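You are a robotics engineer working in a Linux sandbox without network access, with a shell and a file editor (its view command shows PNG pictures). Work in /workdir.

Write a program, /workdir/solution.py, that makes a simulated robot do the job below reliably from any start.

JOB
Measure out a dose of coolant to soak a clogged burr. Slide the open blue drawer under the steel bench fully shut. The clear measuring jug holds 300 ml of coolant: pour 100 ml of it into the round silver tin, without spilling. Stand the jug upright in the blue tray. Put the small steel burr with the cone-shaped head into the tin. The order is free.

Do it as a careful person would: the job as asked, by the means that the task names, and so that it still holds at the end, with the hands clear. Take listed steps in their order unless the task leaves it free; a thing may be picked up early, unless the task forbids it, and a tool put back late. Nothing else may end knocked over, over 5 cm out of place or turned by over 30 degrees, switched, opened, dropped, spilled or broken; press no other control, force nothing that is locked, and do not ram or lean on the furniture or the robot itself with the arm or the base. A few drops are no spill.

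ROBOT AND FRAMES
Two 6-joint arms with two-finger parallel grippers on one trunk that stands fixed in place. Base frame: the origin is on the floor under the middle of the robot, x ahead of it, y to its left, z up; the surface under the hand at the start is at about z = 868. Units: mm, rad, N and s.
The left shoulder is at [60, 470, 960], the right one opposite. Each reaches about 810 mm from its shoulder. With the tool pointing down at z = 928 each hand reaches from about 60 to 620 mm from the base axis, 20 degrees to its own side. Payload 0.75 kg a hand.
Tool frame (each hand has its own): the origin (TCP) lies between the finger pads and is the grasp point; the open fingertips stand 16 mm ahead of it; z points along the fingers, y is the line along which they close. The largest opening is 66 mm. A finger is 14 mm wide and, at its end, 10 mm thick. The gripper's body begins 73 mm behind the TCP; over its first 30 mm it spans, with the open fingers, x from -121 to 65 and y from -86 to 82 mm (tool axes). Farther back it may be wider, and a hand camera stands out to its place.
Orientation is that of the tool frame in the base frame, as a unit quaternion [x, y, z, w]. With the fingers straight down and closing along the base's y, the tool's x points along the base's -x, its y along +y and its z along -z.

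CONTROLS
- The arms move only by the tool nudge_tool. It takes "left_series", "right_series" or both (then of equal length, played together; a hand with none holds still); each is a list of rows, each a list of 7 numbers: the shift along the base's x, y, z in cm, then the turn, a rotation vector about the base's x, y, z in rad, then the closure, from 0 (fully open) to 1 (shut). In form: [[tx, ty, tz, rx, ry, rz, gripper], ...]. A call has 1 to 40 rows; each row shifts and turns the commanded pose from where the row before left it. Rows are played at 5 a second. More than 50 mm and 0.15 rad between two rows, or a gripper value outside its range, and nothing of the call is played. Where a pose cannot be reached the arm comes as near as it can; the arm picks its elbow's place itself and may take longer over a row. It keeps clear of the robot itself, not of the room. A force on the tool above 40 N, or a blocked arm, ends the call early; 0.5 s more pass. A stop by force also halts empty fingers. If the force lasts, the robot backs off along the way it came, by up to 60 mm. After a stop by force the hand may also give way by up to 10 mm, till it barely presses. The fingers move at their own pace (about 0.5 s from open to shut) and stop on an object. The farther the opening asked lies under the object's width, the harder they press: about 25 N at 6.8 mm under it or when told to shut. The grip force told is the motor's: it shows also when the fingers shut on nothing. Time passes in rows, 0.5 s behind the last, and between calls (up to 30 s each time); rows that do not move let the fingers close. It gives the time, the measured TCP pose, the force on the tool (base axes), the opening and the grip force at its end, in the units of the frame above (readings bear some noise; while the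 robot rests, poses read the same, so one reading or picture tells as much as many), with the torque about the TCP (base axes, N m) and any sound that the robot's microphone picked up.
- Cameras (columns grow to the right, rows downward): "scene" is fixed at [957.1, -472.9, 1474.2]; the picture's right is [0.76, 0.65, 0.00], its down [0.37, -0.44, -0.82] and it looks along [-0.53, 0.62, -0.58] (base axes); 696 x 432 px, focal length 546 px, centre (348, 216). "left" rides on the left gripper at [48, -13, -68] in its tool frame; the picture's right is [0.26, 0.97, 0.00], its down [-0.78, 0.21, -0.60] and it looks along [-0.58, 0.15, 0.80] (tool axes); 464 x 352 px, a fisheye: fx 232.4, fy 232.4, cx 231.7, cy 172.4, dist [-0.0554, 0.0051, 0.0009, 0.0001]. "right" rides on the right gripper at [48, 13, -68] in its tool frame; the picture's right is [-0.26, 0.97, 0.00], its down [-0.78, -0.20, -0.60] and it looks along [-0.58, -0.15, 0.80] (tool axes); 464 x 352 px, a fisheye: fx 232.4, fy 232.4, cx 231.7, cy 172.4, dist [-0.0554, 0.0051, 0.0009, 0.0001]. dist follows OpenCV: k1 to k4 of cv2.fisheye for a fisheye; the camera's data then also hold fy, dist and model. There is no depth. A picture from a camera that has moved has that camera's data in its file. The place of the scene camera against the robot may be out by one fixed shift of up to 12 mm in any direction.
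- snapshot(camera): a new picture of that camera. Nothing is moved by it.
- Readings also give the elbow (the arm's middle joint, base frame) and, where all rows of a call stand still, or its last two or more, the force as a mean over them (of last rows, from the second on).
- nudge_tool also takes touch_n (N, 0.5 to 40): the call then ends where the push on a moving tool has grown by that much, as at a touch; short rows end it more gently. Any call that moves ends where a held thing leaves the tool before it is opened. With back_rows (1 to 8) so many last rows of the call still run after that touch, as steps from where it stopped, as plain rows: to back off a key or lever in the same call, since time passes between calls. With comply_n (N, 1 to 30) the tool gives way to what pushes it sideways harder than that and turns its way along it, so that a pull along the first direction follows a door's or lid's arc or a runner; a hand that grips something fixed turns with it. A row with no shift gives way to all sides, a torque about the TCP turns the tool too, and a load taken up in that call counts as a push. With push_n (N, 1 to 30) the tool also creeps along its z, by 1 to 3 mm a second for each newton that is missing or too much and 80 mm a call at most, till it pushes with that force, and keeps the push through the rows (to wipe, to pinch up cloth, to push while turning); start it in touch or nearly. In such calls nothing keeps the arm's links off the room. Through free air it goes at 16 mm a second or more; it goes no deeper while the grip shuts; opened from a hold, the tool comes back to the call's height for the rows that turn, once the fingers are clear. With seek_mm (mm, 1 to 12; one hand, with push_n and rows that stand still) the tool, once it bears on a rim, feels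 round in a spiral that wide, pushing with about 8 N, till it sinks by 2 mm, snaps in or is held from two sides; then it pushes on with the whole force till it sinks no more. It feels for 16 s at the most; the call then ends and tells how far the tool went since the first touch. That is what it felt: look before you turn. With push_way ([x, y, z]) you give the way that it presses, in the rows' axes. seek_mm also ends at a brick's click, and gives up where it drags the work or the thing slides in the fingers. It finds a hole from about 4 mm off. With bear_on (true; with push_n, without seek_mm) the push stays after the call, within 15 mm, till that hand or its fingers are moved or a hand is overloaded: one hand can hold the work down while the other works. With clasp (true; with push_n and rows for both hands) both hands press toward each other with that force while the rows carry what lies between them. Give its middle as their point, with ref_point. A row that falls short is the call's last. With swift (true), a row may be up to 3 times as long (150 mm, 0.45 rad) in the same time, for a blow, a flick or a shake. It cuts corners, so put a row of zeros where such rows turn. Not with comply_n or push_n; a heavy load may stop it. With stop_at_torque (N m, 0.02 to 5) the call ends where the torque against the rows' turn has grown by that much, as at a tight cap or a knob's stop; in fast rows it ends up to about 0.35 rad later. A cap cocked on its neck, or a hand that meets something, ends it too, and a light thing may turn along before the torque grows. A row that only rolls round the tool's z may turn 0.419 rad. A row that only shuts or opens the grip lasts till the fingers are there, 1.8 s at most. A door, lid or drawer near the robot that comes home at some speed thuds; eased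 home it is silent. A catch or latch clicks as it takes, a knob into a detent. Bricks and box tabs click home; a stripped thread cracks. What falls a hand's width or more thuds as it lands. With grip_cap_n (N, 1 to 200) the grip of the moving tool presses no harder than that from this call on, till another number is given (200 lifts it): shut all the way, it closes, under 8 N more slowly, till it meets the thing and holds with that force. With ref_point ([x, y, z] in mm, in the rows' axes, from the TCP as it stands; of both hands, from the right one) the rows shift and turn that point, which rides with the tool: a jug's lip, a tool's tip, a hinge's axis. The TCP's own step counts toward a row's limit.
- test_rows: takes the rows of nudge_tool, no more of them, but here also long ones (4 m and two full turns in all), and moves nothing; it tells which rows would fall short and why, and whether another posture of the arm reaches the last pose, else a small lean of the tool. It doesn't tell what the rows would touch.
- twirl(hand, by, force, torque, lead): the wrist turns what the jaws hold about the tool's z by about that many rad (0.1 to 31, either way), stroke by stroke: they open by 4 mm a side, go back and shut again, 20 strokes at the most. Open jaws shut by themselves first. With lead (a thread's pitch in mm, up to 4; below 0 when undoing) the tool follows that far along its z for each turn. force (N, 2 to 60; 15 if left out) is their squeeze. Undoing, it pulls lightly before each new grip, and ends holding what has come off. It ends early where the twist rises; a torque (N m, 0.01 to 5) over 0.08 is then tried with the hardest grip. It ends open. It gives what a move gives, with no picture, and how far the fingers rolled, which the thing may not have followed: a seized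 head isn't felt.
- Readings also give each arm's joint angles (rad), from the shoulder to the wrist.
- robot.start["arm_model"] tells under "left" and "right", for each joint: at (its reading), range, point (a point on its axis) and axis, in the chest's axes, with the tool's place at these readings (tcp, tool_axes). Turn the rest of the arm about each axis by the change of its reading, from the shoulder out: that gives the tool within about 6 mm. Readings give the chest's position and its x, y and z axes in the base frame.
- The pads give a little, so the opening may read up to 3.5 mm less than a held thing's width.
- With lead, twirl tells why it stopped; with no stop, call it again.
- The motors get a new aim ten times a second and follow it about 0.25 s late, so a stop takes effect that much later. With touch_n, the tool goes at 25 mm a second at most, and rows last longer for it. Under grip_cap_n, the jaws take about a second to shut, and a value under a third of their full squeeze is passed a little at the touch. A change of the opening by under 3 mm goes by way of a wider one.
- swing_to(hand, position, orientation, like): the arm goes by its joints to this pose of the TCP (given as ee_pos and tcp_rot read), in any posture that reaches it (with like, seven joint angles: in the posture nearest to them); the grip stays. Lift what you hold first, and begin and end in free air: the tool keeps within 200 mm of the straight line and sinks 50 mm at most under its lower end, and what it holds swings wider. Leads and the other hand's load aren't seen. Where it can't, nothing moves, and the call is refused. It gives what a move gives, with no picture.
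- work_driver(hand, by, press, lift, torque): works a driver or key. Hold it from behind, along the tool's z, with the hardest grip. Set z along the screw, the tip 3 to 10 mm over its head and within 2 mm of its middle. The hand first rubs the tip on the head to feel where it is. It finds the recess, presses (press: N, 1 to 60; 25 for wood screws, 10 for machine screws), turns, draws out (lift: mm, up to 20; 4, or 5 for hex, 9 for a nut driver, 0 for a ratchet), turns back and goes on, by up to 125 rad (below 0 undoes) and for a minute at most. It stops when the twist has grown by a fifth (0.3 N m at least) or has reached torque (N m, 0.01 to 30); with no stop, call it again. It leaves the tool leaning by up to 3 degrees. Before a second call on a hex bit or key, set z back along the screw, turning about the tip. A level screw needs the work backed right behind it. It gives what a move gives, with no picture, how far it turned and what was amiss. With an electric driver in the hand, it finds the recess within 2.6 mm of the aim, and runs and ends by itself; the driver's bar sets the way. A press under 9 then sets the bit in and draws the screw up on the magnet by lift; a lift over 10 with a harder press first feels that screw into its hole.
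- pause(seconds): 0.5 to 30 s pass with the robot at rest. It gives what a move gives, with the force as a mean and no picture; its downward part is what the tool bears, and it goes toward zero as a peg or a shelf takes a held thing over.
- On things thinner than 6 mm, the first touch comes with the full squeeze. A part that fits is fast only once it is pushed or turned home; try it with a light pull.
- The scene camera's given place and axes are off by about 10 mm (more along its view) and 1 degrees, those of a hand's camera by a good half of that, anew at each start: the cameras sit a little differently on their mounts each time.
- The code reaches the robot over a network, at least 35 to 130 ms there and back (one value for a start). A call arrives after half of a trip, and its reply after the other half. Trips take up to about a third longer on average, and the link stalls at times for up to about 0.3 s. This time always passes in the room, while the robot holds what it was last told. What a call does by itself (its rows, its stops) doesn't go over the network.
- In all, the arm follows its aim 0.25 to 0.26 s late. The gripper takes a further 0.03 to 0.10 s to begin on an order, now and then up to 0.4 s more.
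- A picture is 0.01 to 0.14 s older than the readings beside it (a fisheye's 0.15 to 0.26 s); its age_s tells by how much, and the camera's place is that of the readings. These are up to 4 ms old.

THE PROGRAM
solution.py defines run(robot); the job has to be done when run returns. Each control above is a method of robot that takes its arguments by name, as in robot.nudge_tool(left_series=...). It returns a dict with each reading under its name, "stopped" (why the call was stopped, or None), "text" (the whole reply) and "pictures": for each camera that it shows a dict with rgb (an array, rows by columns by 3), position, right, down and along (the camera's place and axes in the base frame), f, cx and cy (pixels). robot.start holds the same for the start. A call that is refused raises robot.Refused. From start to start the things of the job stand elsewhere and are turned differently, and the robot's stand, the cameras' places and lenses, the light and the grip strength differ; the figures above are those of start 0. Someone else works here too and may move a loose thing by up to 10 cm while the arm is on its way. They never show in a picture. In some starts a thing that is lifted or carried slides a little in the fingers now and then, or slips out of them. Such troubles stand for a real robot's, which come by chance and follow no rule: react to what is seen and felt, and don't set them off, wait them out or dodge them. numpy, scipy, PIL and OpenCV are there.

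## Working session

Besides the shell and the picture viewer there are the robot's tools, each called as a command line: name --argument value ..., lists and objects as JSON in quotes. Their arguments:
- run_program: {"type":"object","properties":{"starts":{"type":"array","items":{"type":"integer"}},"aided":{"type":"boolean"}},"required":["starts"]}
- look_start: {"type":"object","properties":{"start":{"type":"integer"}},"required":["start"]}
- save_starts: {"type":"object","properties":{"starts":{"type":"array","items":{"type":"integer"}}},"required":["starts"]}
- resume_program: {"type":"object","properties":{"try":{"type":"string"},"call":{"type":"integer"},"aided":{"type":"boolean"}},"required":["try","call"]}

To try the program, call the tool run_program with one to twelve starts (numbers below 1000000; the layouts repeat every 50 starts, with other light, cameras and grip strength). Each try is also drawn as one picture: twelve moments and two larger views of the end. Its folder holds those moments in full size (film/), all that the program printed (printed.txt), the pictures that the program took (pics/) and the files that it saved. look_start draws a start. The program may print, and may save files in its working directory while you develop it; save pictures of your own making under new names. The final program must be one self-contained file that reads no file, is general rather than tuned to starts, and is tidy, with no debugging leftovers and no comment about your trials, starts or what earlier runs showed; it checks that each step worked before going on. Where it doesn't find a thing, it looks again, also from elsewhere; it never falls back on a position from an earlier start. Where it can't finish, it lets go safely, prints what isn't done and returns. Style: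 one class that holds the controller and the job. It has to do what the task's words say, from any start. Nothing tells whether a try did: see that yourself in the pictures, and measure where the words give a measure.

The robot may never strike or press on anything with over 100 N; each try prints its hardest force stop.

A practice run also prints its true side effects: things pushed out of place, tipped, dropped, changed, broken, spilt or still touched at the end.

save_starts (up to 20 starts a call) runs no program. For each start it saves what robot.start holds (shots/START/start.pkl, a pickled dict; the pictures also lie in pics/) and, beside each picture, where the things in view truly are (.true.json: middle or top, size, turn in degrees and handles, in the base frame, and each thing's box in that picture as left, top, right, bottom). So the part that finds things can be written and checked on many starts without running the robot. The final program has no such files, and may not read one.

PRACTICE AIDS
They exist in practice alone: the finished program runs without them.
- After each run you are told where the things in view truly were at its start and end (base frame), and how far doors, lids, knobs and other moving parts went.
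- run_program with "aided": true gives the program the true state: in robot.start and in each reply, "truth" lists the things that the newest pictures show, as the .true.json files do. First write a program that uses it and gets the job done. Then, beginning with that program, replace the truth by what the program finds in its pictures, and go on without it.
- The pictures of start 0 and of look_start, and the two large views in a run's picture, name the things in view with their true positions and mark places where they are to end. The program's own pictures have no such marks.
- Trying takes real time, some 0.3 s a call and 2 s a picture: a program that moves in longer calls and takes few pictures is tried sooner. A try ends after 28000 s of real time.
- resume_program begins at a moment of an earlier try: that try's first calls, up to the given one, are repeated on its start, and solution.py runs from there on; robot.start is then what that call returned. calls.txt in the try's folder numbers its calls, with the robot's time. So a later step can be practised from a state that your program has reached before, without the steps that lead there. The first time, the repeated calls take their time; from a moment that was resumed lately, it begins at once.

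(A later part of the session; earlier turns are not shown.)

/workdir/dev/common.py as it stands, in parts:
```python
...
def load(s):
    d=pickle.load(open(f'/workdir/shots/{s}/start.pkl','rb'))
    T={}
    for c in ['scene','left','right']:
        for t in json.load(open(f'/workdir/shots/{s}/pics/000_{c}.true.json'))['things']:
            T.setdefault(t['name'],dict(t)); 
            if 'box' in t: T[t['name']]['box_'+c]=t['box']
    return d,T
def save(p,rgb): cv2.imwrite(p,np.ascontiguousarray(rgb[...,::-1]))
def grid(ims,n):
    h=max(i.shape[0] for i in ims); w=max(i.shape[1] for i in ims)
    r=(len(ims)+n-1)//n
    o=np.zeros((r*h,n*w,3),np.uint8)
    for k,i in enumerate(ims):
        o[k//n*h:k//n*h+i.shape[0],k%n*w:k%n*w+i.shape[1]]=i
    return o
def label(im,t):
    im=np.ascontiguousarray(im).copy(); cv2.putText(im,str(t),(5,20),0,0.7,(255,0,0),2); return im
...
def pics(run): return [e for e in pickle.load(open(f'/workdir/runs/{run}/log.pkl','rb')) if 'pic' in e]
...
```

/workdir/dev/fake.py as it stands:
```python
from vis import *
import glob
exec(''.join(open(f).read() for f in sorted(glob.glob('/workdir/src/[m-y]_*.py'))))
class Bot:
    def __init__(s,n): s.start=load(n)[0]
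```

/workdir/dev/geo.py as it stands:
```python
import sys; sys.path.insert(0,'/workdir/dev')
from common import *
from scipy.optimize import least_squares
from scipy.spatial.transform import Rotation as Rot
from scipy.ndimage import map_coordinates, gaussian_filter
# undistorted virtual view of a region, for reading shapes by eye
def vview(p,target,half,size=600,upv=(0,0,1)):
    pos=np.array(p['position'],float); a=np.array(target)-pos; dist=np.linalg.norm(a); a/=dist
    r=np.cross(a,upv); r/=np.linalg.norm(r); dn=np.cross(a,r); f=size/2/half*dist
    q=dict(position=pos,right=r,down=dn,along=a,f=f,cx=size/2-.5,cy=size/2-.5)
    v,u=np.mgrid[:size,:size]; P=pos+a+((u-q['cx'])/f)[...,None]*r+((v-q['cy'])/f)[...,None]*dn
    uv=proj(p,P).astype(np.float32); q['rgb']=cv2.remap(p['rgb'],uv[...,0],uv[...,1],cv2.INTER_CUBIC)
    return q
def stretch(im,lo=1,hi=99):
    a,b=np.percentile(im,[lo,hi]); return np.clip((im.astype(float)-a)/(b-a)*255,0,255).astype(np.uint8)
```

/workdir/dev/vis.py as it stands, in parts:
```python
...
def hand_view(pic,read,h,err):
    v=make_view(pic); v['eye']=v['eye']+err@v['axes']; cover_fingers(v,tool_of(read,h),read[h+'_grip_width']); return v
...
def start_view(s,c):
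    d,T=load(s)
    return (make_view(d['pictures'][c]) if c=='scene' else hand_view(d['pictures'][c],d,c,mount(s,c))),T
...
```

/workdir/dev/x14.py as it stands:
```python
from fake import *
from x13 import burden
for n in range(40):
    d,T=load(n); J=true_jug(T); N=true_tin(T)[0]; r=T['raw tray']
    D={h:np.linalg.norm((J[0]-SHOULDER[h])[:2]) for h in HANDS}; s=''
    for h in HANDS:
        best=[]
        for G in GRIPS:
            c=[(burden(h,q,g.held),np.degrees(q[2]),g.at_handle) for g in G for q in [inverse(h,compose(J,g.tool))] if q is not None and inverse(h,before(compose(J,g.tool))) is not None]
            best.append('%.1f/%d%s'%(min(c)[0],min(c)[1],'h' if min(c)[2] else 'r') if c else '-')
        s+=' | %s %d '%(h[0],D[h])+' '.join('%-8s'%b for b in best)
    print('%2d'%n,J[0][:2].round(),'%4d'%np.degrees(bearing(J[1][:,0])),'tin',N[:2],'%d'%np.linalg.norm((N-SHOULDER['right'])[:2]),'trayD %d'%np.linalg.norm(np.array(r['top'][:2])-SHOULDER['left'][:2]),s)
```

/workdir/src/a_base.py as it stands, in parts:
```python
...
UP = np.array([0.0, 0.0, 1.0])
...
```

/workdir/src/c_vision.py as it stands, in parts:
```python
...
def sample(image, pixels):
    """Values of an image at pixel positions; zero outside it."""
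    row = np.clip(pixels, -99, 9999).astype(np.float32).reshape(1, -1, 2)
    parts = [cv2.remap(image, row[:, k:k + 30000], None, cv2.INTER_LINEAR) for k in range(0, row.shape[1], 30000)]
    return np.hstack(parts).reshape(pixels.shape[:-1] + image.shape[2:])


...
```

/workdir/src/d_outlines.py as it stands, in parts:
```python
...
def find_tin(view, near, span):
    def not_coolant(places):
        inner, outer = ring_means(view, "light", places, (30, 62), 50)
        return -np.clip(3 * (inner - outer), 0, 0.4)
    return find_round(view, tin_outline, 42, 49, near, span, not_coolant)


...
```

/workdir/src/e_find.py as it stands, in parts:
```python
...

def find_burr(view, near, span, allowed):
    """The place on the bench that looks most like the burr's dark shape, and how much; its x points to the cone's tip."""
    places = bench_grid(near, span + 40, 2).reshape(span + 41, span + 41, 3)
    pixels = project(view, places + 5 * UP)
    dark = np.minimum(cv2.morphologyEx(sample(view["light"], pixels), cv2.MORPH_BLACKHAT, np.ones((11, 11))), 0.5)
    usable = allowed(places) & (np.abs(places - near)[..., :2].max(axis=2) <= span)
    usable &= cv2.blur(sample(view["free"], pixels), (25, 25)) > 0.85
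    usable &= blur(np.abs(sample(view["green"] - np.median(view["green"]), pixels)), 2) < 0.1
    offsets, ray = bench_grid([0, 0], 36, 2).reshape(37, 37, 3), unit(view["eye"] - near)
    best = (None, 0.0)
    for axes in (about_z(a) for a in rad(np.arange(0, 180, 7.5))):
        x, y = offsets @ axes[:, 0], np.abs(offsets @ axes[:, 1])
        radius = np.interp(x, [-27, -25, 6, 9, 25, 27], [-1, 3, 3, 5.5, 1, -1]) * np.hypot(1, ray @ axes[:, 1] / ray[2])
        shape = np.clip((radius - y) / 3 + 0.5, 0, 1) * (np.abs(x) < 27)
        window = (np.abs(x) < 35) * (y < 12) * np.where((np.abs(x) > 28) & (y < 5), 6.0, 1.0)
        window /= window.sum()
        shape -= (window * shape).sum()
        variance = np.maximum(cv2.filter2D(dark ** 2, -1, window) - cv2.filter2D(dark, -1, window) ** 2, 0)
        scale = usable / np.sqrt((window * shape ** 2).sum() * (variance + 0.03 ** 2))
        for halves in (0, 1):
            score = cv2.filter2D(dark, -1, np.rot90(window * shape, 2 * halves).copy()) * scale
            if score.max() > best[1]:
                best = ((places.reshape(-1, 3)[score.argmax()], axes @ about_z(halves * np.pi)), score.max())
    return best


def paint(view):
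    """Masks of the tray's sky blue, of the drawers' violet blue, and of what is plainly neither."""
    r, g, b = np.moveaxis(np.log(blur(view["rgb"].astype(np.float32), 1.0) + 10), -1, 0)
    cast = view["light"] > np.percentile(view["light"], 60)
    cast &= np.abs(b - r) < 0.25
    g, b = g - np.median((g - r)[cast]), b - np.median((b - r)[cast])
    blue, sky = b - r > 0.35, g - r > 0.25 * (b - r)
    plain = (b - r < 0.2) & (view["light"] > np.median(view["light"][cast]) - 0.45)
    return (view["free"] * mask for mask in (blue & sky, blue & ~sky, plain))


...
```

View /workdir/start0/pics/000_scene.png

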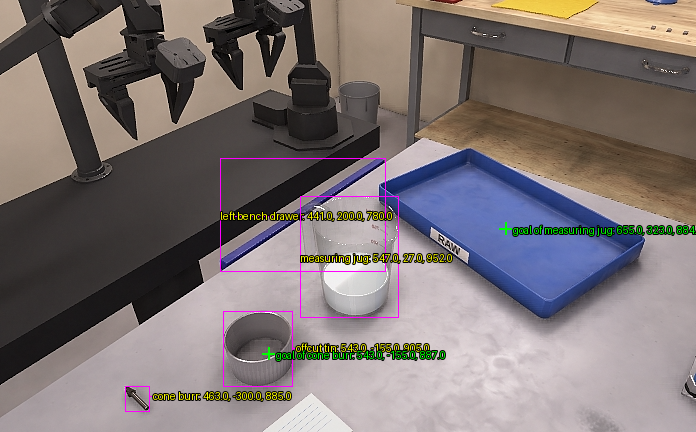

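```bash
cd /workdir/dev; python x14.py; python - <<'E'
from common import *
for n in range(40):
    d,T=load(n); r=T['raw tray']; print(n,'edge',T['left bench drawer']['handles'][0][0]+95,'tray',r['top'][:2],r['yaw'],'burr',T['cone burr']['centre'][:2],end=' || ' if n%2==0 else '\n')
E
```

```text
 0 [560.  27.]  180 tin [ 543. -155.] 576 trayD 612  | l 668 12.5/65h 12.8/51r 12.3/71h 12.3/75h | r 704 13.6/41h 13.9/27r 13.4/51h 13.3/53r
 1 [616. -96.]   -2 tin [ 413. -264.] 408 trayD 541  | l 793 -        -        -        -        | r 670 -        12.9/52r 12.5/63r 12.3/68r
 2 [415. -57.]   66 tin [ 530. -229.] 528 trayD 543  | l 635 12.6/54h 11.9/67r 11.6/75r 11.4/81r | r 544 -        9.5/95r  9.2/102r 9.0/105r
 3 [ 646. -119.]  135 tin [ 552. -318.] 514 trayD 650  | l 831 -        -        15.3/24h -        | r 683 -        13.2/45r 12.8/58r 12.7/63r
 4 [595. -95.]  157 tin [ 519. -284.] 495 trayD 557  | l 778 14.7/27h -        14.3/46h 14.1/54h | r 653 13.1/44h 12.4/59r 12.0/69r 11.9/75r
 5 [534. -49.] -163 tin [ 467. -219.] 478 trayD 582  | l 703 -        13.9/29r 13.4/48r 13.2/54r | r 634 11.0/91h 11.9/67r 10.8/98h 10.7/102h
 6 [651. -42.]   -9 tin [ 503. -116.] 567 trayD 527  | l 782 -        -        -        -        | r 729 -        -        14.2/27r 14.0/38r
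 7 [577. -33.] -167 tin [ 492. -226.] 496 trayD 553  | l 721 -        -        13.9/38r 13.7/46r | r 676 12.1/76h 13.1/48r 11.9/84h 11.8/88h
 8 [526. -46.]  -14 tin [ 539. -221.] 539 trayD 639  | l 695 -        13.6/37r 13.2/53r 13.0/58r | r 630 -        11.8/68r 11.4/77r 11.3/83r
 9 [658. -67.]    5 tin [ 598. -239.] 585 trayD 559  | l 803 -        -        -        -        | r 721 -        -        13.9/37r 13.7/46r
10 [609.   0.]   12 tin [433. -99.] 526 trayD 493  | l 722 -        -        13.9/35r 13.7/44r | r 723 -        -        14.0/36r 13.7/44r
11 [585. -98.]   20 tin [ 545. -268.] 525 trayD 559  | l 773 -        -        -        -        | r 643 -        12.1/64r 11.8/74r 11.6/78r
12 [528. -63.]  171 tin [ 541. -201.] 551 trayD 559  | l 709 13.5/48h -        13.3/58h 13.2/63h | r 620 11.7/72h 11.5/72r 11.2/82r 11.0/85r
13 [ 700. -115.]   -5 tin [ 605. -274.] 579 trayD 754  | l 867 -        -        -        -        | r 731 -        -        14.2/25r 14.0/39r
14 [406. -88.]   77 tin [ 546. -328.] 506 trayD 496  | l 656 12.4/65h 12.5/58r 12.1/69r 12.0/73r | r 515 -        8.8/101r 8.4/109r 8.3/112r
15 [564. -85.]  168 tin [ 441. -243.] 443 trayD 546  | l 749 14.4/26h -        14.1/44h 13.9/51h | r 634 12.1/67h 11.9/67r 11.5/77r 11.4/81r
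16 [570. -42.]   19 tin [ 393. -131.] 475 trayD 527  | l 722 -        -        13.9/35r 13.7/44r | r 665 -        12.8/53r 12.4/66r 12.2/71r
17 [466. -24.]  115 tin [ 400. -194.] 437 trayD 440  | l 639 10.9/95h 12.0/65r 10.6/102h 10.6/106h | r 603 -        11.1/78r 10.7/85r 10.6/90r
18 [487.  38.]  161 tin [ 564. -368.] 514 trayD 520  | l 607 10.4/97h 11.2/76r 10.2/103h 10.1/107h | r 663 -        12.7/54r 12.3/67r 12.1/72r
19 [644. -17.]  -90 tin [ 504. -113.] 569 trayD 511  | l 760 -        -        -        -        | r 739 -        -        -        14.2/32r
20 [487. -47.]  -97 tin [ 548. -224.] 546 trayD 615  | l 670 -        12.9/52r 12.5/63r 12.3/69r | r 600 10.7/90h 11.0/78r 10.5/95h 10.5/98h
21 [492.  -3.]  175 tin [ 408. -160.] 466 trayD 576  | l 640 11.9/73h 12.1/63r 11.7/75r 11.5/79r | r 636 12.3/63h 12.0/65r 11.6/76r 11.4/80r
22 [545. -36.]  150 tin [ 490. -214.] 500 trayD 609  | l 700 12.4/75h 13.8/31r 12.2/84h 12.1/89h | r 651 -        12.4/59r 12.0/71r 11.8/75r
23 [437. -61.]  163 tin [ 545. -221.] 545 trayD 621  | l 651 11.9/75h 12.4/60r 11.7/82h 11.6/85h | r 556 11.0/74h 9.8/92r  9.5/98r  9.4/102r
24 [652. -42.]  -85 tin [ 520. -220.] 523 trayD 684  | l 782 -        -        -        -        | r 730 -        -        14.2/29r 14.0/40r
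25 [501. -65.]  155 tin [ 515. -230.] 514 trayD 536  | l 693 12.5/72h 13.6/37r 12.3/80h 12.2/84h | r 598 12.3/53h 10.9/79r 10.6/87r 10.4/92r
26 [537. -54.]   99 tin [ 537. -210.] 543 trayD 641  | l 708 13.2/58h -        12.9/67h 12.8/72h | r 633 -        11.9/67r 11.5/76r 11.3/82r
27 [ 448. -121.]   -2 tin [ 559. -391.] 505 trayD 587  | l 706 -        14.0/24r 13.5/46r 13.3/52r | r 522 -        8.9/100r 8.6/107r 8.4/110r
28 [512. -65.] -176 tin [ 591. -222.] 586 trayD 578  | l 700 -        13.8/32r 13.3/50r 13.1/56r | r 606 10.8/89h 11.2/76r 10.6/94h 10.6/97h
29 [493. -51.]   89 tin [ 599. -228.] 590 trayD 535  | l 677 12.7/62h 13.1/47r 12.5/69h 12.4/73h | r 602 -        11.1/78r 10.7/86r 10.5/90r
30 [542. -55.]  136 tin [ 558. -230.] 552 trayD 506  | l 712 12.6/75h -        13.7/44r 13.5/51r | r 636 -        12.0/67r 11.6/76r 11.4/80r
31 [463. -32.]   22 tin [ 528. -203.] 538 trayD 613  | l 643 -        12.2/64r 11.8/74r 11.6/78r | r 595 -        10.9/80r 10.5/88r 10.4/92r
32 [ 529. -113.] -175 tin [ 623. -293.] 590 trayD 551  | l 748 -        -        -        -        | r 589 10.1/98h 10.7/81r 10.0/103h 9.9/107h
33 [568. -75.]  177 tin [ 492. -211.] 503 trayD 620  | l 744 -        -        -        14.3/33h | r 643 11.9/74h 12.2/63r 11.7/80h 11.6/78r
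34 [ 487. -153.]    9 tin [ 447. -307.] 419 trayD 628  | l 755 -        -        -        -        | r 531 -        9.2/98r  8.8/105r 8.7/108r
35 [ 541. -104.] -178 tin [ 510. -250.] 500 trayD 568  | l 748 -        -        -        -        | r 604 10.6/91h 11.1/78r 10.5/97h 10.4/100h
36 [704. -87.]  173 tin [ 519. -258.] 505 trayD 626  | l 851 -        -        -        -        | r 749 -        -        14.2/39h 14.0/47h
37 [593. -56.]  164 tin [ 475. -218.] 485 trayD 566  | l 748 14.0/43h -        13.7/55h 13.6/62h | r 675 13.4/39h 13.0/49r 12.6/61r 12.5/66r
38 [471. -55.]    5 tin [ 560. -298.] 528 trayD 564  | l 666 -        12.8/53r 12.4/64r 12.2/71r | r 584 -        10.6/83r 10.2/92r 10.1/95r
39 [448. -42.]   71 tin [ 569. -337.] 526 trayD 614  | l 642 12.7/53h 12.1/64r 11.7/73r 11.6/77r | r 577 -        10.4/86r 10.0/93r 9.9/97r 
0 edge 357.0 tray [655.0, 323.0] -15.0 burr [463.0, -300.0] || 1 edge 357.0 tray [519.0, 183.0] 161.0 burr [463.0, -350.0]
2 edge 357.0 tray [583.0, 321.0] -173.0 burr [463.0, -350.0] || 3 edge 407.0 tray [670.0, 243.0] 161.0 burr [513.0, -400.0]
4 edge 357.0 tray [581.0, 272.0] 69.0 burr [463.0, -350.0] || 5 edge 407.0 tray [609.0, 274.0] -148.0 burr [513.0, -300.0]
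6 edge 407.0 tray [578.0, 370.0] 135.0 burr [513.0, -300.0] || 7 edge 357.0 tray [584.0, 293.0] -86.0 burr [463.0, -300.0]
8 edge 407.0 tray [688.0, 347.0] -174.0 burr [513.0, -300.0] || 9 edge 407.0 tray [574.0, 250.0] 146.0 burr [513.0, -300.0]
10 edge 357.0 tray [545.0, 379.0] 149.0 burr [463.0, -250.0] || 11 edge 407.0 tray [602.0, 330.0] 40.0 burr [513.0, -350.0]
12 edge 357.0 tray [560.0, 219.0] -12.0 burr [463.0, -300.0] || 13 edge 457.0 tray [784.0, 258.0] -145.0 burr [563.0, -350.0]
14 edge 357.0 tray [517.0, 276.0] -5.0 burr [463.0, -400.0] || 15 edge 357.0 tray [572.0, 278.0] 57.0 burr [463.0, -350.0]
16 edge 357.0 tray [573.0, 349.0] -93.0 burr [463.0, -300.0] || 17 edge 307.0 tray [456.0, 277.0] 168.0 burr [413.0, -300.0]
18 edge 357.0 tray [561.0, 328.0] -10.0 burr [463.0, -350.0] || 19 edge 357.0 tray [564.0, 382.0] 34.0 burr [463.0, -300.0]
20 edge 407.0 tray [655.0, 312.0] 95.0 burr [513.0, -300.0] || 21 edge 357.0 tray [596.0, 258.0] 17.0 burr [463.0, -250.0]
22 edge 407.0 tray [650.0, 316.0] 121.0 burr [513.0, -300.0] || 23 edge 357.0 tray [664.0, 325.0] -62.0 burr [463.0, -300.0]
24 edge 407.0 tray [718.0, 283.0] -93.0 burr [513.0, -300.0] || 25 edge 407.0 tray [566.0, 292.0] 130.0 burr [513.0, -300.0]
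26 edge 407.0 tray [676.0, 290.0] -96.0 burr [513.0, -300.0] || 27 edge 357.0 tray [589.0, 215.0] -70.0 burr [463.0, -400.0]
28 edge 407.0 tray [605.0, 277.0] -118.0 burr [513.0, -300.0] || 29 edge 407.0 tray [575.0, 323.0] 112.0 burr [513.0, -300.0]
30 edge 357.0 tray [561.0, 399.0] 155.0 burr [463.0, -300.0] || 31 edge 357.0 tray [660.0, 340.0] 81.0 burr [463.0, -300.0]
32 edge 407.0 tray [578.0, 282.0] 27.0 burr [513.0, -300.0] || 33 edge 407.0 tray [619.0, 200.0] -12.0 burr [513.0, -300.0]
34 edge 357.0 tray [643.0, 234.0] -5.0 burr [463.0, -400.0] || 35 edge 357.0 tray [585.0, 252.0] -111.0 burr [463.0, -350.0]
36 edge 407.0 tray [659.0, 286.0] -162.0 burr [513.0, -350.0] || 37 edge 357.0 tray [586.0, 260.0] -25.0 burr [463.0, -350.0]
38 edge 357.0 tray [593.0, 285.0] 1.0 burr [463.0, -300.0] || 39 edge 357.0 tray [636.0, 256.0] -173.0 burr [463.0, -350.0]
```

```bash
cd /workdir; cut -c1-230 runs/019_start5/trace.txt | grep -v '< spot' | tail -n 75
```

```text
132 241.9 < gauge [([ 460. -223.  880.] yaw0 tilt1.0)] -> 0.00 tool-in-jug d=[-0.6 -0.1  0.8] r=[-0.1  0.2 -0.1] est centre [ 490. -333. 1010.] ([ 505. -380.  955.] yaw-80 tilt52.6) w=21.8 TRUE jug [498.0, -334.0, 1010.0] yaw -80.
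133 241.9 < see_hold [right] -> False tool-in-jug d=[-0.6 -0.1  0.8] r=[-0.1  0.2 -0.1] est centre [ 490. -333. 1010.] ([ 505. -380.  955.] yaw-80 tilt52.6) w=21.8 TRUE jug [498.0, -334.0, 1010.0] yaw -80.0 tilt 52 foot 894.0
139 252.3 < gauge [([ 460. -223.  880.] yaw0 tilt1.0)] -> 17.72 tool-in-jug d=[-0.6 -0.1  0.8] r=[-0.1  0.2 -0.1] est centre [ 488. -331. 1007.] ([ 505. -380.  954.] yaw-79 tilt54.5) w=21.7 TRUE jug [497.0, -332.0, 1007.0] yaw -80
140 252.3 < see_hold [right] -> False tool-in-jug d=[-0.6 -0.1  0.8] r=[-0.1  0.2 -0.1] est centre [ 488. -331. 1007.] ([ 505. -380.  954.] yaw-79 tilt54.5) w=21.7 TRUE jug [497.0, -332.0, 1007.0] yaw -80.0 tilt 54 foot 891.0
146 262.9 < gauge [([ 460. -223.  880.] yaw0 tilt1.0)] -> 65.95 tool-in-jug d=[-0.6 -0.1  0.8] r=[-0.1  0.2 -0.1] est centre [ 491. -328. 1004.] ([ 508. -379.  954.] yaw-80 tilt57.0) w=21.7 TRUE jug [499.0, -329.0, 1004.0] yaw -81
147 262.9 < see_hold [right] -> False tool-in-jug d=[-0.6 -0.1  0.8] r=[-0.1  0.2 -0.1] est centre [ 491. -328. 1004.] ([ 508. -379.  954.] yaw-80 tilt57.0) w=21.7 TRUE jug [499.0, -329.0, 1004.0] yaw -81.0 tilt 57 foot 888.0
155 273.2 < gauge [([ 460. -223.  880.] yaw0 tilt1.0)] -> 89.22 tool-in-jug d=[-0.6 -0.1  0.8] r=[-0.1  0.2 -0.1] est centre [ 490. -326. 1002.] ([ 507. -378.  953.] yaw-81 tilt58.1) w=21.7 TRUE jug [498.0, -327.0, 1002.0] yaw -81
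156 273.2 < see_hold [right] -> False tool-in-jug d=[-0.6 -0.1  0.8] r=[-0.1  0.2 -0.1] est centre [ 490. -326. 1002.] ([ 507. -378.  953.] yaw-81 tilt58.1) w=21.7 TRUE jug [498.0, -327.0, 1002.0] yaw -81.0 tilt 58 foot 886.0
164 283.9 < gauge [([ 460. -223.  880.] yaw0 tilt1.0)] -> 99.97 tool-in-jug d=[-0.6 -0.1  0.8] r=[-0.1  0.2 -0.1] est centre [ 488. -326. 1002.] ([ 505. -378.  952.] yaw-81 tilt58.1) w=21.7 TRUE jug [497.0, -327.0, 1002.0] yaw -81
165 283.9 < see_hold [right] -> False tool-in-jug d=[-0.6 -0.1  0.8] r=[-0.1  0.2 -0.1] est centre [ 488. -326. 1002.] ([ 505. -378.  952.] yaw-81 tilt58.1) w=21.7 TRUE jug [497.0, -327.0, 1002.0] yaw -81.0 tilt 58 foot 886.0
166 287.6 < instalments  -> None 
166 287.6 < pour_dose  -> None 
166 287.6 > stow_jug []
166 287.6 > stand_for [left]
170 308.2 < see_hold [right] -> False tool-in-jug d=[-0.6 -0.1  0.8] r=[-0.1  0.2 -0.1] est centre [ 467.  -47. 1013.] ([481. -50. 941.] yaw168 tilt1.3) w=21.7 TRUE jug [474.0, -48.0, 1011.0] yaw 168.0 tilt 0 foot 938.0
170 308.2 > put_jug [right,([476. -50. 880.] yaw168 tilt0.0)]
171 310.6 < move [right,([410. -36. 976.] yaw168 tilt129.8),40] -> None p=[410. -35. 977.] e=[0. 1. 1.] r=[ 0.3 -0.1  0.1] w=21.7 F=[1.4, 4.2, 3.5]
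172 311.6 < move [right,([410. -36. 972.] yaw168 tilt129.8),20] -> None p=[410. -36. 972.] e=[ 0.  0. -0.] r=[-0.2  0.1  0.1] w=21.7 F=[-0.8, -0.7, 1.6]
173 312.6 < move [right,([410. -36. 968.] yaw168 tilt129.8),20] -> None p=[410. -36. 968.] e=[ 0. -0. -1.] r=[-0.2  0.2 -0.2] w=21.7 F=[2.1, 4.9, 3.4]
174 313.6 < move [right,([410. -36. 964.] yaw168 tilt129.8),20] -> None p=[409. -38. 961.] e=[-1. -2. -3.] r=[-0.4  0.2 -0. ] w=21.7 F=[2.5, 7.3, 2.5]
175 314.6 < move [right,([410. -36. 960.] yaw168 tilt129.8),20] -> None p=[410. -36. 961.] e=[-0. -0.  1.] r=[ 0.2 -0.  -0. ] w=21.7 F=[-1.4, -3.4, 0.3]
176 315.6 < move [right,([410. -36. 956.] yaw168 tilt129.8),20] -> None p=[410. -35. 959.] e=[0. 0. 3.] r=[ 0.6 -0.2  0. ] w=21.7 F=[1.2, 5.4, 3.0]
177 316.6 < move [right,([410. -36. 952.] yaw168 tilt129.8),20] -> None p=[410. -37. 953.] e=[-0. -1.  1.] r=[-0.1  0.   0.1] w=21.7 F=[2.3, 4.0, 3.4]
178 317.6 < move [right,([410. -36. 948.] yaw168 tilt129.8),20] -> None p=[410. -36. 949.] e=[ 0. -0.  1.] r=[-0.2 -0.2 -0. ] w=21.7 F=[0.6, 2.9, 3.4]
179 318.6 < move [right,([410. -36. 944.] yaw168 tilt129.8),20] -> None p=[410. -36. 948.] e=[ 1. -0.  4.] r=[-0.2 -0.6  0.1] w=21.7 F=[0.9, 5.0, 5.2]
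180 319.6 < move [right,([410. -36. 940.] yaw168 tilt129.8),20] -> None p=[410. -36. 947.] e=[0. 0. 7.] r=[-0.4 -0.8  0.3] w=21.7 F=[1.7, 7.2, 8.8]
181 320.6 < move [right,([410. -36. 936.] yaw168 tilt129.8),20] -> None p=[410. -36. 947.] e=[ 0.  0. 11.] r=[-0.4 -1.   0.3] w=21.7 F=[-0.4, 5.5, 11.2]
183 322.6 < set_grip [right,66] -> None p=[407. -36. 943.] e=[-3. -1. -3.] r=[ 0.3  1.2 -0.6] w=65.8 F=[4.6, 10.0, 0.7]
184 325.4 < move [right,([348. -22. 997.] yaw168 tilt128.9),50] -> None p=[345. -26. 993.] e=[-4. -4. -4.] r=[-0.1  1.5 -0.6] w=65.8 F=[0.7, -1.1, -7.8]
185 326.4 < set_grip [right,66] -> None p=[344. -26. 993.] e=[-4. -4. -3.] r=[ 0.   1.5 -0.5] w=65.8 F=[1.9, 1.9, -7.1]
185 326.4 < release [right,([476. -50. 880.] yaw168 tilt0.0)] -> None p=[344. -26. 993.] e=[-4. -4. -3.] r=[ 0.   1.5 -0.5] w=65.8 F=[1.9, 1.9, -7.1]
185 326.4 < put_jug  -> None TRUE jug [470.0, -48.0, 952.0] yaw 168.0 tilt 0 foot 880.0
185 326.4 < stand_for  -> None 
191 339.0 tray jug [-6.7  0.7  0. ] 0 tin [-6.  -1.1  0. ] tray [ 1. -4.] 1 off [-0.2 -0.3  0.7  1.   1.3 -0. ] [-1.   0.   0.2  2.4  2.2  2.4]
191 339.0 < locate_tray [] -> None None
198 352.9 locate jug [-4.3 -1.4  0. ] 0 tin [-6.1 -0.9  0. ] tray [ 1. -4.] 1 off [-0.2 -0.3  0.6  1.1  1.4  0.1] [-1.   0.   0.1  2.4  2.2  2.4]
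198 352.9 < locate [left,[jug,tin]] -> None None
198 352.9 < best_grip [left] -> [left,grip[(0, 0)]] 
199 354.7 > take_jug [left,grip[(0, 0)]]
202 359.7 < set_grip [left,66] -> None p=[359. -27. 998.] e=[-0. -0.  1.] r=[ 0.2 -0.  -0.3] w=65.9 F=[0.5, -0.4, 4.5]
203 361.3 < reach [left,[ 1.2  0.6  1.3 -0.9  1.   1.4],60] -> None p=[393. -33. 974.] e=[ 1. -3.  4.] r=[-0.8 -0.  -0. ] w=65.9 F=[-6.6, 14.7, 0.1] q3=73
206 365.3 < reach [left,[ 1.2  0.7  1.2 -0.9  0.9  1.4],30] -> None p=[421. -38. 951.] e=[-0. -1.  7.] r=[-0.3 -0.7 -0.5] w=65.9 F=[-10.4, 17.4, 0.3] q3=68
208 367.5 < set_grip [left,0] -> None p=[422. -36. 944.] e=[1. 0. 0.] r=[-0.3  0.3  0.3] w=22.0 F=[-7.3, 17.9, 1.6]
209 370.1 < reach [left,[ 1.2  0.6  1.2 -0.8  1.   1.3],40] -> None p=[ 420.  -26. 1000.] e=[ 2.  0. -3.] r=[ 0.6 -0.3  0.5] w=22.0 F=[1.8, -3.2, -12.6] q3=66
210 370.1 < see_hold [left] -> True tool-in-jug d=[-0.1 -0.5 -0.8] r=[0.  0.1 0.3] est centre [ 473.  -38. 1008.] ([486. -40. 935.] yaw168 tilt0.7) w=22.0 TRUE jug [479.0, -40.0, 1009.0] yaw 168.0 tilt 1 foot 935.0
210 370.1 < take_jug  -> None tool-in-jug d=[-0.1 -0.5 -0.8] r=[0.  0.1 0.3] est centre [ 473.  -38. 1008.] ([486. -40. 935.] yaw168 tilt0.7) w=22.0 TRUE jug [479.0, -40.0, 1009.0] yaw 168.0 tilt 1 foot 935.0
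213 379.6 < see_hold [left] -> False tool-in-jug d=[-0.1 -0.5 -0.8] r=[0.  0.1 0.3] est centre [ 594.  269. 1042.] ([608. 269. 970.] yaw-177 tilt0.4) w=22.0 TRUE jug [602.0, 268.0, 1044.0] yaw -177.0 tilt 0 foot 971.0
213 379.6 > put_jug [left,([610. 270. 884.] yaw-177 tilt0.0)]
214 382.8 < move [left,([542. 267. 978.] yaw-177 tilt129.9),40] -> None p=[543. 267. 981.] e=[1. 0. 2.] r=[-0.2  0.2  0.1] w=22.0 F=[0.5, -1.5, 4.1]
215 383.8 < move [left,([542. 267. 974.] yaw-177 tilt129.9),20] -> None p=[540. 267. 975.] e=[-1. -0.  1.] r=[ 0.2  0.1 -0.2] w=22.0 F=[0.6, -1.0, 2.4]
216 384.8 < move [left,([542. 267. 970.] yaw-177 tilt129.9),20] -> None p=[540. 266. 970.] e=[-2. -0. -0.] r=[ 0.3  0.1 -0.4] w=22.0 F=[0.7, -1.7, 3.3]
217 385.8 < move [left,([542. 267. 966.] yaw-177 tilt129.9),20] -> None p=[541. 266. 966.] e=[-1. -1. -1.] r=[ 0.4  0.1 -0.5] w=22.0 F=[1.0, -1.6, 2.9]
218 386.8 < move [left,([542. 267. 962.] yaw-177 tilt129.9),20] -> None p=[541. 267. 961.] e=[-1. -0. -1.] r=[ 0.5  0.2 -0.4] w=22.0 F=[-0.5, -1.0, 3.4]
219 387.8 < move [left,([542. 267. 958.] yaw-177 tilt129.9),20] -> None p=[540. 267. 957.] e=[-2.  0. -2.] r=[ 0.1 -0.3 -0.1] w=22.0 F=[0.1, -1.3, 4.0]
220 388.8 < move [left,([542. 267. 954.] yaw-177 tilt129.9),20] -> None p=[542. 266. 954.] e=[ 0. -1. -0.] r=[-0.1 -0.4 -0.3] w=22.0 F=[-6.4, 1.9, 1.2]
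221 389.8 < move [left,([542. 267. 950.] yaw-177 tilt129.9),20] -> None p=[543. 267. 952.] e=[1. 0. 2.] r=[-0.1 -0.7 -0.2] w=22.0 F=[0.5, -1.1, 3.3]
222 390.8 < move [left,([542. 267. 946.] yaw-177 tilt129.9),20] -> None p=[541. 268. 947.] e=[-1.  1.  0.] r=[ 0.1 -0.5  0.1] w=22.0 F=[0.9, -0.7, 4.5]
223 391.8 < move [left,([542. 267. 942.] yaw-177 tilt129.9),20] -> None p=[543. 267. 947.] e=[1. 0. 4.] r=[ 0.1 -0.7 -0.2] w=22.0 F=[-6.8, 2.2, 5.9]
224 392.8 < move [left,([542. 267. 938.] yaw-177 tilt129.9),20] -> None p=[543. 267. 946.] e=[ 1. -0.  8.] r=[-0.  -1.3 -0.2] w=22.0 F=[1.2, -2.6, 8.4]
225 393.9 < move [left,([542. 267. 934.] yaw-177 tilt129.9),20] -> None p=[543. 267. 946.] e=[ 1.  0. 12.] r=[-0.1 -1.6 -0.3] w=22.0 F=[-1.3, -1.2, 10.8]
227 396.9 < set_grip [left,66] -> None p=[542. 267. 946.] e=[-1.  1.  1.] r=[-0.2 -0.5  0.3] w=65.9 F=[3.8, -1.7, 0.6]
228 399.5 < move [left,([480. 263. 995.] yaw-177 tilt128.5),50] -> None p=[476. 266. 990.] e=[-4.  2. -6.] r=[-0.1  0.6  0.3] w=65.9 F=[13.2, -9.6, -3.9]
229 400.5 < set_grip [left,66] -> None p=[476. 266. 989.] e=[-4.  3. -6.] r=[-0.1  0.6  0.3] w=65.9 F=[13.6, -8.5, -4.8]
229 400.5 < release [left,([610. 270. 884.] yaw-177 tilt0.0)] -> None p=[476. 266. 989.] e=[-4.  3. -6.] r=[-0.1  0.6  0.3] w=65.9 F=[13.6, -8.5, -4.8]
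229 400.5 < put_jug  -> None TRUE jug [607.0, 269.0, 956.0] yaw -177.0 tilt 0 foot 884.0
232 407.6 locate jug [-5.9 -0.3  4. ] -1 tin [-6.1 -0.8  0. ] tray [ 1. -4.] 1 off [-0.2 -0.3  0.6  1.1  1.4  0.1] [-1.   0.   0.1  2.4  2.2  2.4]
232 407.6 < locate [left,[jug]] -> None None
237 412.3 tray jug [-5.9 -0.3  4. ] -1 tin [-6.1 -0.8  0. ] tray [ 1. -4.] 1 off [-0.2 -0.3  0.6  1.1  1.4  0.1] [-1.   0.   0.1  2.4  2.2  2.4]
237 412.3 < locate_tray [] -> None None
237 412.3 < jug_in_tray [left] -> True 
237 412.3 < stow_jug  -> None 
237 412.3 > let_go []
238 413.9 < set_grip [left,66] -> None p=[ 471.  417. 1153.] e=[ 2.  1. -4.] r=[-0.4  0.6  0.3] w=65.9 F=[13.9, 1.7, 6.4]
240 420.4 < set_grip [right,66] -> None p=[ 312. -451. 1132.] e=[ 2. -1.  2.] r=[-0.7 -0.5  0. ] w=65.8 F=[0.1, -1.6, -1.1]
241 421.2 < let_go  -> None 
```

```bash
cd /workdir; grep -n 'burr' runs/019_start10/trace.txt | cut -c1-200; cd dev; python - <<'E'
from common import *
L=pics('019_start10'); print([(e['n'],e['tag'],e['cam']) for e in L if 'burr' in e['tag']])
import collections
P=collections.defaultdict(list)
for n in range(40):
    d,T=load(n); e=T['left bench drawer']['handles'][0][0]+95
    for k,t in T.items():
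        c=t.get('centre') or t.get('top')
        if c and 870<c[2]<1000 and c[0]<1000 and abs(c[1])<700: P[k].append((c[0]-e,c[1],*t['size']))
for k,v in P.items(): v=np.array(v); print(k,len(v),v.min(0),v.max(0))
E
```

```text
45: 44  91.6 > put_burr []
46: 47  98.6 < burr_in [view,[ 472.  -181.5  880. ],220] -> ([ 462. -243.  880.] yaw180 tilt0.0) 
47: 49 100.7 < burr_in [view,[ 462.  -243.5  880. ],120] -> ([ 460. -253.  880.] yaw180 tilt0.0) 
48: 49 100.7 > take_burr [([ 460. -253.  880.] yaw180 tilt0.0)]
49: 51 109.5 < burr_in [view,[ 460.  -253.5  880. ],30] -> None 
50: 51 109.5 < take_burr  -> None 
55: 58 115.5 < burr_lies_in_tin [] -> False 
56: 60 117.8 < burr_in [view,[ 460.  -253.5  880. ],220] -> ([ 458. -255.  880.] yaw180 tilt0.0) 
57: 62 120.2 < burr_in [view,[ 458.  -255.5  880. ],120] -> ([ 460. -253.  880.] yaw180 tilt0.0) 
58: 62 120.2 > take_burr [([ 460. -253.  880.] yaw180 tilt0.0)]
59: 64 123.0 < burr_in [view,[ 460.  -253.5  880. ],30] -> None 
60: 64 123.0 < take_burr  -> None 
65: 71 128.9 < burr_lies_in_tin [] -> False 
66: 73 131.1 < burr_in [view,[ 460.  -253.5  880. ],220] -> ([ 458. -257.  880.] yaw180 tilt0.0) 
67: 75 133.7 < burr_in [view,[ 458.  -257.5  880. ],120] -> ([ 460. -251.  880.] yaw180 tilt0.0) 
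68: 75 133.7 > take_burr [([ 460. -251.  880.] yaw180 tilt0.0)]
69: 77 135.8 < burr_in [view,[ 460.  -251.5  880. ],30] -> ([ 460. -249.  880.] yaw180 tilt0.0) 
80: 89 150.6 < take_burr  -> [-1.7 -0.   9.8] 
81: 89 150.6 > drop_burr [[-1.7 -0.   9.8]]
86:100 164.9 < drop_burr  -> None 
89:103 167.7 < burr_lies_in_tin [] -> True 
90:103 167.7 < put_burr  -> None 
[(47, 'put_burr', 'right'), (49, 'put_burr', 'right'), (51, 'take_burr', 'right'), (54, 'take_burr', 'right'), (56, 'take_burr', 'right'), (58, 'take_burr', 'right'), (60, 'take_burr', 'right'), (62, 'take_burr', 'right'), (64, 'take_burr', 'right'), (67, 'take_burr', 'right'), (69, 'take_burr', 'right'), (71, 'take_burr', 'right'), (73, 'take_burr', 'right'), (75, 'take_burr', 'right'), (77, 'take_burr', 'right'), (91, 'drop_burr', 'right'), (97, 'drop_burr', 'right'), (103, 'drop_burr', 'right')]
measuring jug 40 [  52. -151.  173.  120.  145.] [287.  42. 173. 120. 145.]
offcut tin 40 [  36. -391.   90.   88.   50.] [216. -99.  90.  88.  50.]
raw tray 40 [149. 183. 392. 242.] [327. 399. 392. 242.]
cone burr 40 [ 106. -400.   11.   11.   50.] [ 106. -250.   11.   11.   50.]
blue parts tray 21 [149. 183. 400. 250.  40.] [263. 379. 400. 250.  40.]
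index card 2 [ 308. -270.  127.   76.    2.] [ 308. -270.  127.   76.    2.]
```

```bash
cd /workdir/dev; cat > y2.py <<'E'
from vis import *
L=[e for e in pics('019_start10') if e['n'] in (51,64,77,97)]
ims=[]
for e in L:
    v=hand_view(e['pic'],e['read'],'right',e['mount']['right'])
    print(e['n'],e['read']['right_ee_pos'],e['read']['right_grip_width'],e['where']['tin'][0], e['T']['offcut tin']['centre'])
    ims.append(label((v['rgb']*(0.5+0.5*v['free'][...,None])).astype(np.uint8),e['n']))
save('a.png',grid(ims,2))
E
python y2.py; python - <<'E'
import json
for t in json.load(open('/workdir/shots/10/pics/000_scene.true.json'))['things']: print({k:v for k,v in t.items() if k!='box'})
E
```

```text
51 [463.9, -253.4, 989.3] 65.9 [ 433.5 -101.5  880. ] [433.0, -99.0, 905.0]
64 [462.5, -252.9, 988.2] 65.9 [ 468.7 -144.5  880. ] [468.0, -139.0, 905.0]
77 [429.1, -252.6, 980.1] 65.9 [ 467.2 -140.7  880. ] [468.0, -139.0, 905.0]
97 [466.9, -141.4, 972.6] 9.3 [ 466.8 -140.3  880. ] [468.0, -139.0, 905.0]
{'name': 'left bench drawer', 'centre': [441.0, 250.0, 780.0], 'handles': [[262.0, 250.0, 800.0]], 'moves': 'slides', 'axis': [-1.0, 0.0, 0.0], 'now': 60.0, 'shut_open': [0.0, 360.0]}
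{'name': 'measuring jug', 'centre': [622.0, 3.0, 952.0], 'size': [173.0, 120.0, 145.0], 'yaw': 12.0, 'tilt': 0, 'foot_top_z': [880.0, 1025.0], 'handles': [[701.0, 19.0, 960.0]]}
{'name': 'offcut tin', 'centre': [433.0, -99.0, 905.0], 'size': [90.0, 88.0, 50.0], 'yaw': -2.0, 'tilt': 0, 'foot_top_z': [880.0, 930.0]}
{'name': 'raw tray', 'top': [545.0, 379.0, 884.0], 'size': [392.0, 242.0], 'yaw': 149.0}
{'name': 'cone burr', 'centre': [463.0, -250.0, 885.0], 'size': [11.0, 11.0, 50.0], 'yaw': -90.0, 'tilt': 86, 'foot_top_z': [878.0, 892.0]}
{'name': 'blue parts tray', 'centre': [545.0, 379.0, 900.0], 'size': [400.0, 250.0, 40.0], 'yaw': 149.0, 'tilt': 0, 'foot_top_z': [880.0, 920.0]}
{'name': 'hex key', 'centre': [390.0, 120.0, 751.0], 'size': [74.0, 29.0, 4.0], 'yaw': -90.0, 'tilt': 0, 'foot_top_z': [749.0, 753.0], 'handles': [[378.0, 127.0, 751.0]]}
```

View /workdir/dev/a.png

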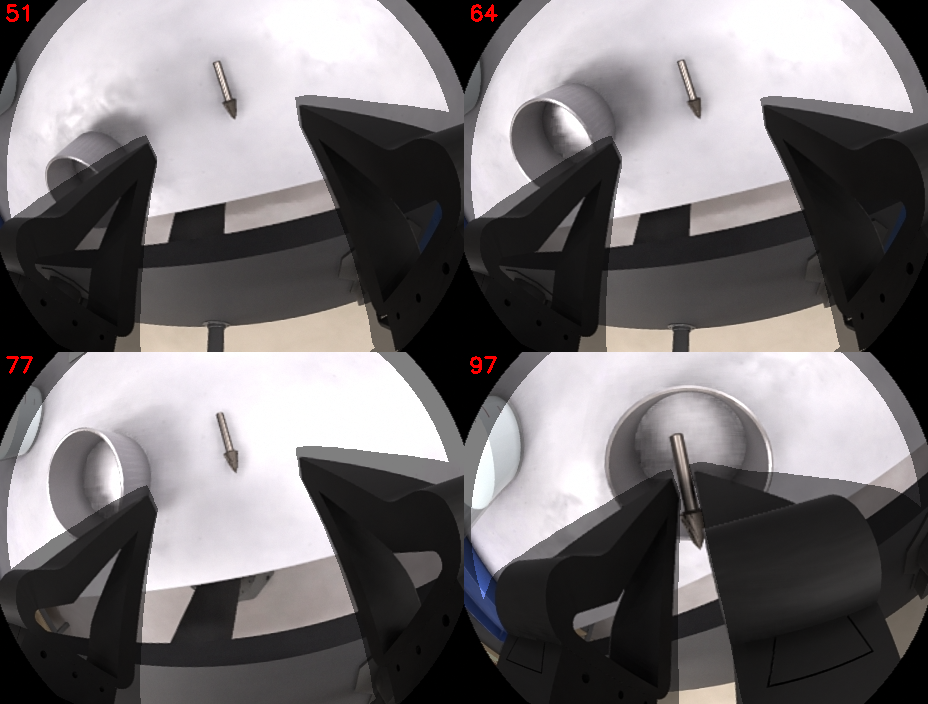

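```bash
cd /workdir/dev; cat > y3.py <<'E'
from vis import *
import glob
for run in sorted(glob.glob('/workdir/runs/0*/log.pkl')):
    run=run.split('/')[-2]
    if run<'015' or run>'020': continue
    try: L=[e for e in pics(run) if 'burr' in e['tag'] and e['cam']=='right']
    except Exception as ex: print(run,ex); continue
    s=''
    for e in L:
        v=hand_view(e['pic'],e['read'],'right',e['mount']['right']); b=e['T'].get('cone burr')
        if e['read']['right_grip_width']<20:
            tin=e['where']['tin'][0]; seen,sc=find_tin(v,tin,30); s+=' [tin z%d %.2f %s]'%(e['read']['right_ee_pos'][2],sc,(seen[0]+49*seen[1][:,2]-tin-49*UP).round()); continue
        near=np.array([*b['centre'][:2],880.])
        p,sc=find_burr(v,near,40,lambda pl:pl[...,0]>0)
        s+=' %d:%.2f'%(e['n'],sc)
    print(run,s)
E
python y3.py
```

```text
015_start1 
015_start10 
015_start7 
015_start8 
019_start1  46:0.91 48:0.83 50:0.86 [tin z1048 0.86 [3. 8. 0.]] [tin z976 0.83 [-0.  2.  0.]] 74:0.84
019_start10  47:0.92 49:0.84 51:0.74 54:0.40 56:0.55 58:0.49 60:0.90 62:0.88 64:0.69 67:0.31 69:0.54 71:0.44 73:0.88 75:0.89 77:0.90 [tin z1019 0.89 [-1. -0.  1.]] [tin z972 0.78 [-3.  1.  2.]] 103:0.86
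019_start5  45:0.85 47:0.81 49:0.68 52:0.56 54:0.68 56:0.81 58:0.88 60:0.85 63:0.67 66:0.69 68:0.70 70:0.80 72:0.88 74:0.84 76:0.84 [tin z1030 0.94 [9. 9. 4.]] [tin z976 0.89 [9. 6. 0.]] 99:0.74
```

```bash
cd /workdir/dev; cat > y3.py <<'E'
from vis import *
import glob,inspect
src=open('/workdir/src/e_find.py').read(); src=src[src.index('def find_burr'):src.index('def paint')]
old='dark = np.minimum(cv2.morphologyEx(sample(view["light"], pixels), cv2.MORPH_BLACKHAT, np.ones((11, 11))), 0.5)'
V={'base':old,
 'open3':'light = cv2.morphologyEx(sample(view["light"], pixels), cv2.MORPH_OPEN, np.ones((3, 3))); dark = np.minimum(cv2.morphologyEx(light, cv2.MORPH_BLACKHAT, np.ones((11, 11))), 0.5)',
 'open3c.3':'light = cv2.morphologyEx(sample(view["light"], pixels), cv2.MORPH_OPEN, np.ones((3, 3))); dark = np.minimum(cv2.morphologyEx(light, cv2.MORPH_BLACKHAT, np.ones((11, 11))), 0.35)'}
D=[]
for run in ['019_start1','019_start10','019_start5']:
    for e in pics(run):
        if 'burr' in e['tag'] and e['cam']=='right' and e['read']['right_grip_width']>20:
            D.append((e['n'],hand_view(e['pic'],e['read'],'right',e['mount']['right']),np.array([*e['T']['cone burr']['centre'][:2],880.])))
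for k,new in V.items():
    exec(src.replace(old,new))
    print(k,' '.join('%d:%.2f'%(n,find_burr(v,near,40,lambda pl:pl[...,0]>0)[1]) for n,v,near in D))
    print('   none',' '.join('%.2f'%find_burr(v,near,200,lambda pl:(np.linalg.norm(pl-near,axis=-1)>60)&(pl[...,0]>near[0]-106))[1] for n,v,near in D))
    r=[]
    for s in range(0,40,2):
        v,T=start_view(s,'right'); near=np.array([*T['cone burr']['centre'][:2],880.]); r.append(find_burr(v,near,40,lambda pl:pl[...,0]>0)[1])
    print('   starts',' '.join('%.2f'%x for x in r))
E
python y3.py
```

```text
base 46:0.91 48:0.83 50:0.86 74:0.84 47:0.92 49:0.84 51:0.74 54:0.40 56:0.55 58:0.49 60:0.90 62:0.88 64:0.69 67:0.31 69:0.54 71:0.44 73:0.88 75:0.89 77:0.90 103:0.86 45:0.85 47:0.81 49:0.68 52:0.56 54:0.68 56:0.81 58:0.88 60:0.85 63:0.67 66:0.69 68:0.70 70:0.80 72:0.88 74:0.84 76:0.84 99:0.74
   none 0.66 0.63 0.62 0.63 0.65 0.67 0.56 0.65 0.70 0.65 0.64 0.68 0.64 0.60 0.66 0.63 0.66 0.68 0.67 0.68 0.70 0.66 0.71 0.76 0.53 0.57 0.62 0.67 0.71 0.66 0.54 0.56 0.65 0.69 0.62 0.59
   starts 0.02 0.87 0.90 0.60 0.88 0.48 0.59 0.87 0.13 0.51 0.87 0.84 0.85 0.89 0.89 0.86 0.88 0.51 0.40 0.86
open3 46:0.91 48:0.86 50:0.86 74:0.86 47:0.92 49:0.88 51:0.90 54:0.40 56:0.57 58:0.52 60:0.90 62:0.89 64:0.86 67:0.32 69:0.56 71:0.51 73:0.88 75:0.90 77:0.90 103:0.94 45:0.86 47:0.85 49:0.83 52:0.55 54:0.65 56:0.81 58:0.89 60:0.89 63:0.83 66:0.64 68:0.67 70:0.81 72:0.89 74:0.89 76:0.86 99:0.84
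   none 0.67 0.66 0.64 0.62 0.66 0.67 0.57 0.64 0.70 0.65 0.65 0.68 0.65 0.60 0.66 0.63 0.66 0.68 0.67 0.68 0.71 0.67 0.71 0.78 0.53 0.59 0.64 0.67 0.71 0.66 0.55 0.62 0.66 0.70 0.65 0.59
   starts 0.02 0.87 0.90 0.61 0.88 0.50 0.59 0.88 0.13 0.59 0.87 0.83 0.85 0.89 0.89 0.86 0.88 0.53 0.43 0.86
open3c.3 46:0.88 48:0.84 50:0.83 74:0.83 47:0.89 49:0.84 51:0.88 54:0.40 56:0.57 58:0.50 60:0.89 62:0.85 64:0.85 67:0.30 69:0.52 71:0.47 73:0.87 75:0.87 77:0.88 103:0.91 45:0.84 47:0.84 49:0.83 52:0.52 54:0.61 56:0.74 58:0.86 60:0.84 63:0.81 66:0.60 68:0.62 70:0.74 72:0.86 74:0.84 76:0.84 99:0.77
   none 0.65 0.64 0.63 0.62 0.65 0.66 0.57 0.64 0.69 0.66 0.65 0.64 0.65 0.61 0.64 0.65 0.66 0.63 0.62 0.64 0.71 0.67 0.67 0.78 0.53 0.58 0.63 0.65 0.67 0.66 0.53 0.61 0.65 0.67 0.62 0.59
   starts 0.02 0.84 0.89 0.61 0.85 0.50 0.59 0.85 0.13 0.57 0.85 0.84 0.85 0.89 0.87 0.86 0.86 0.52 0.43 0.85
```

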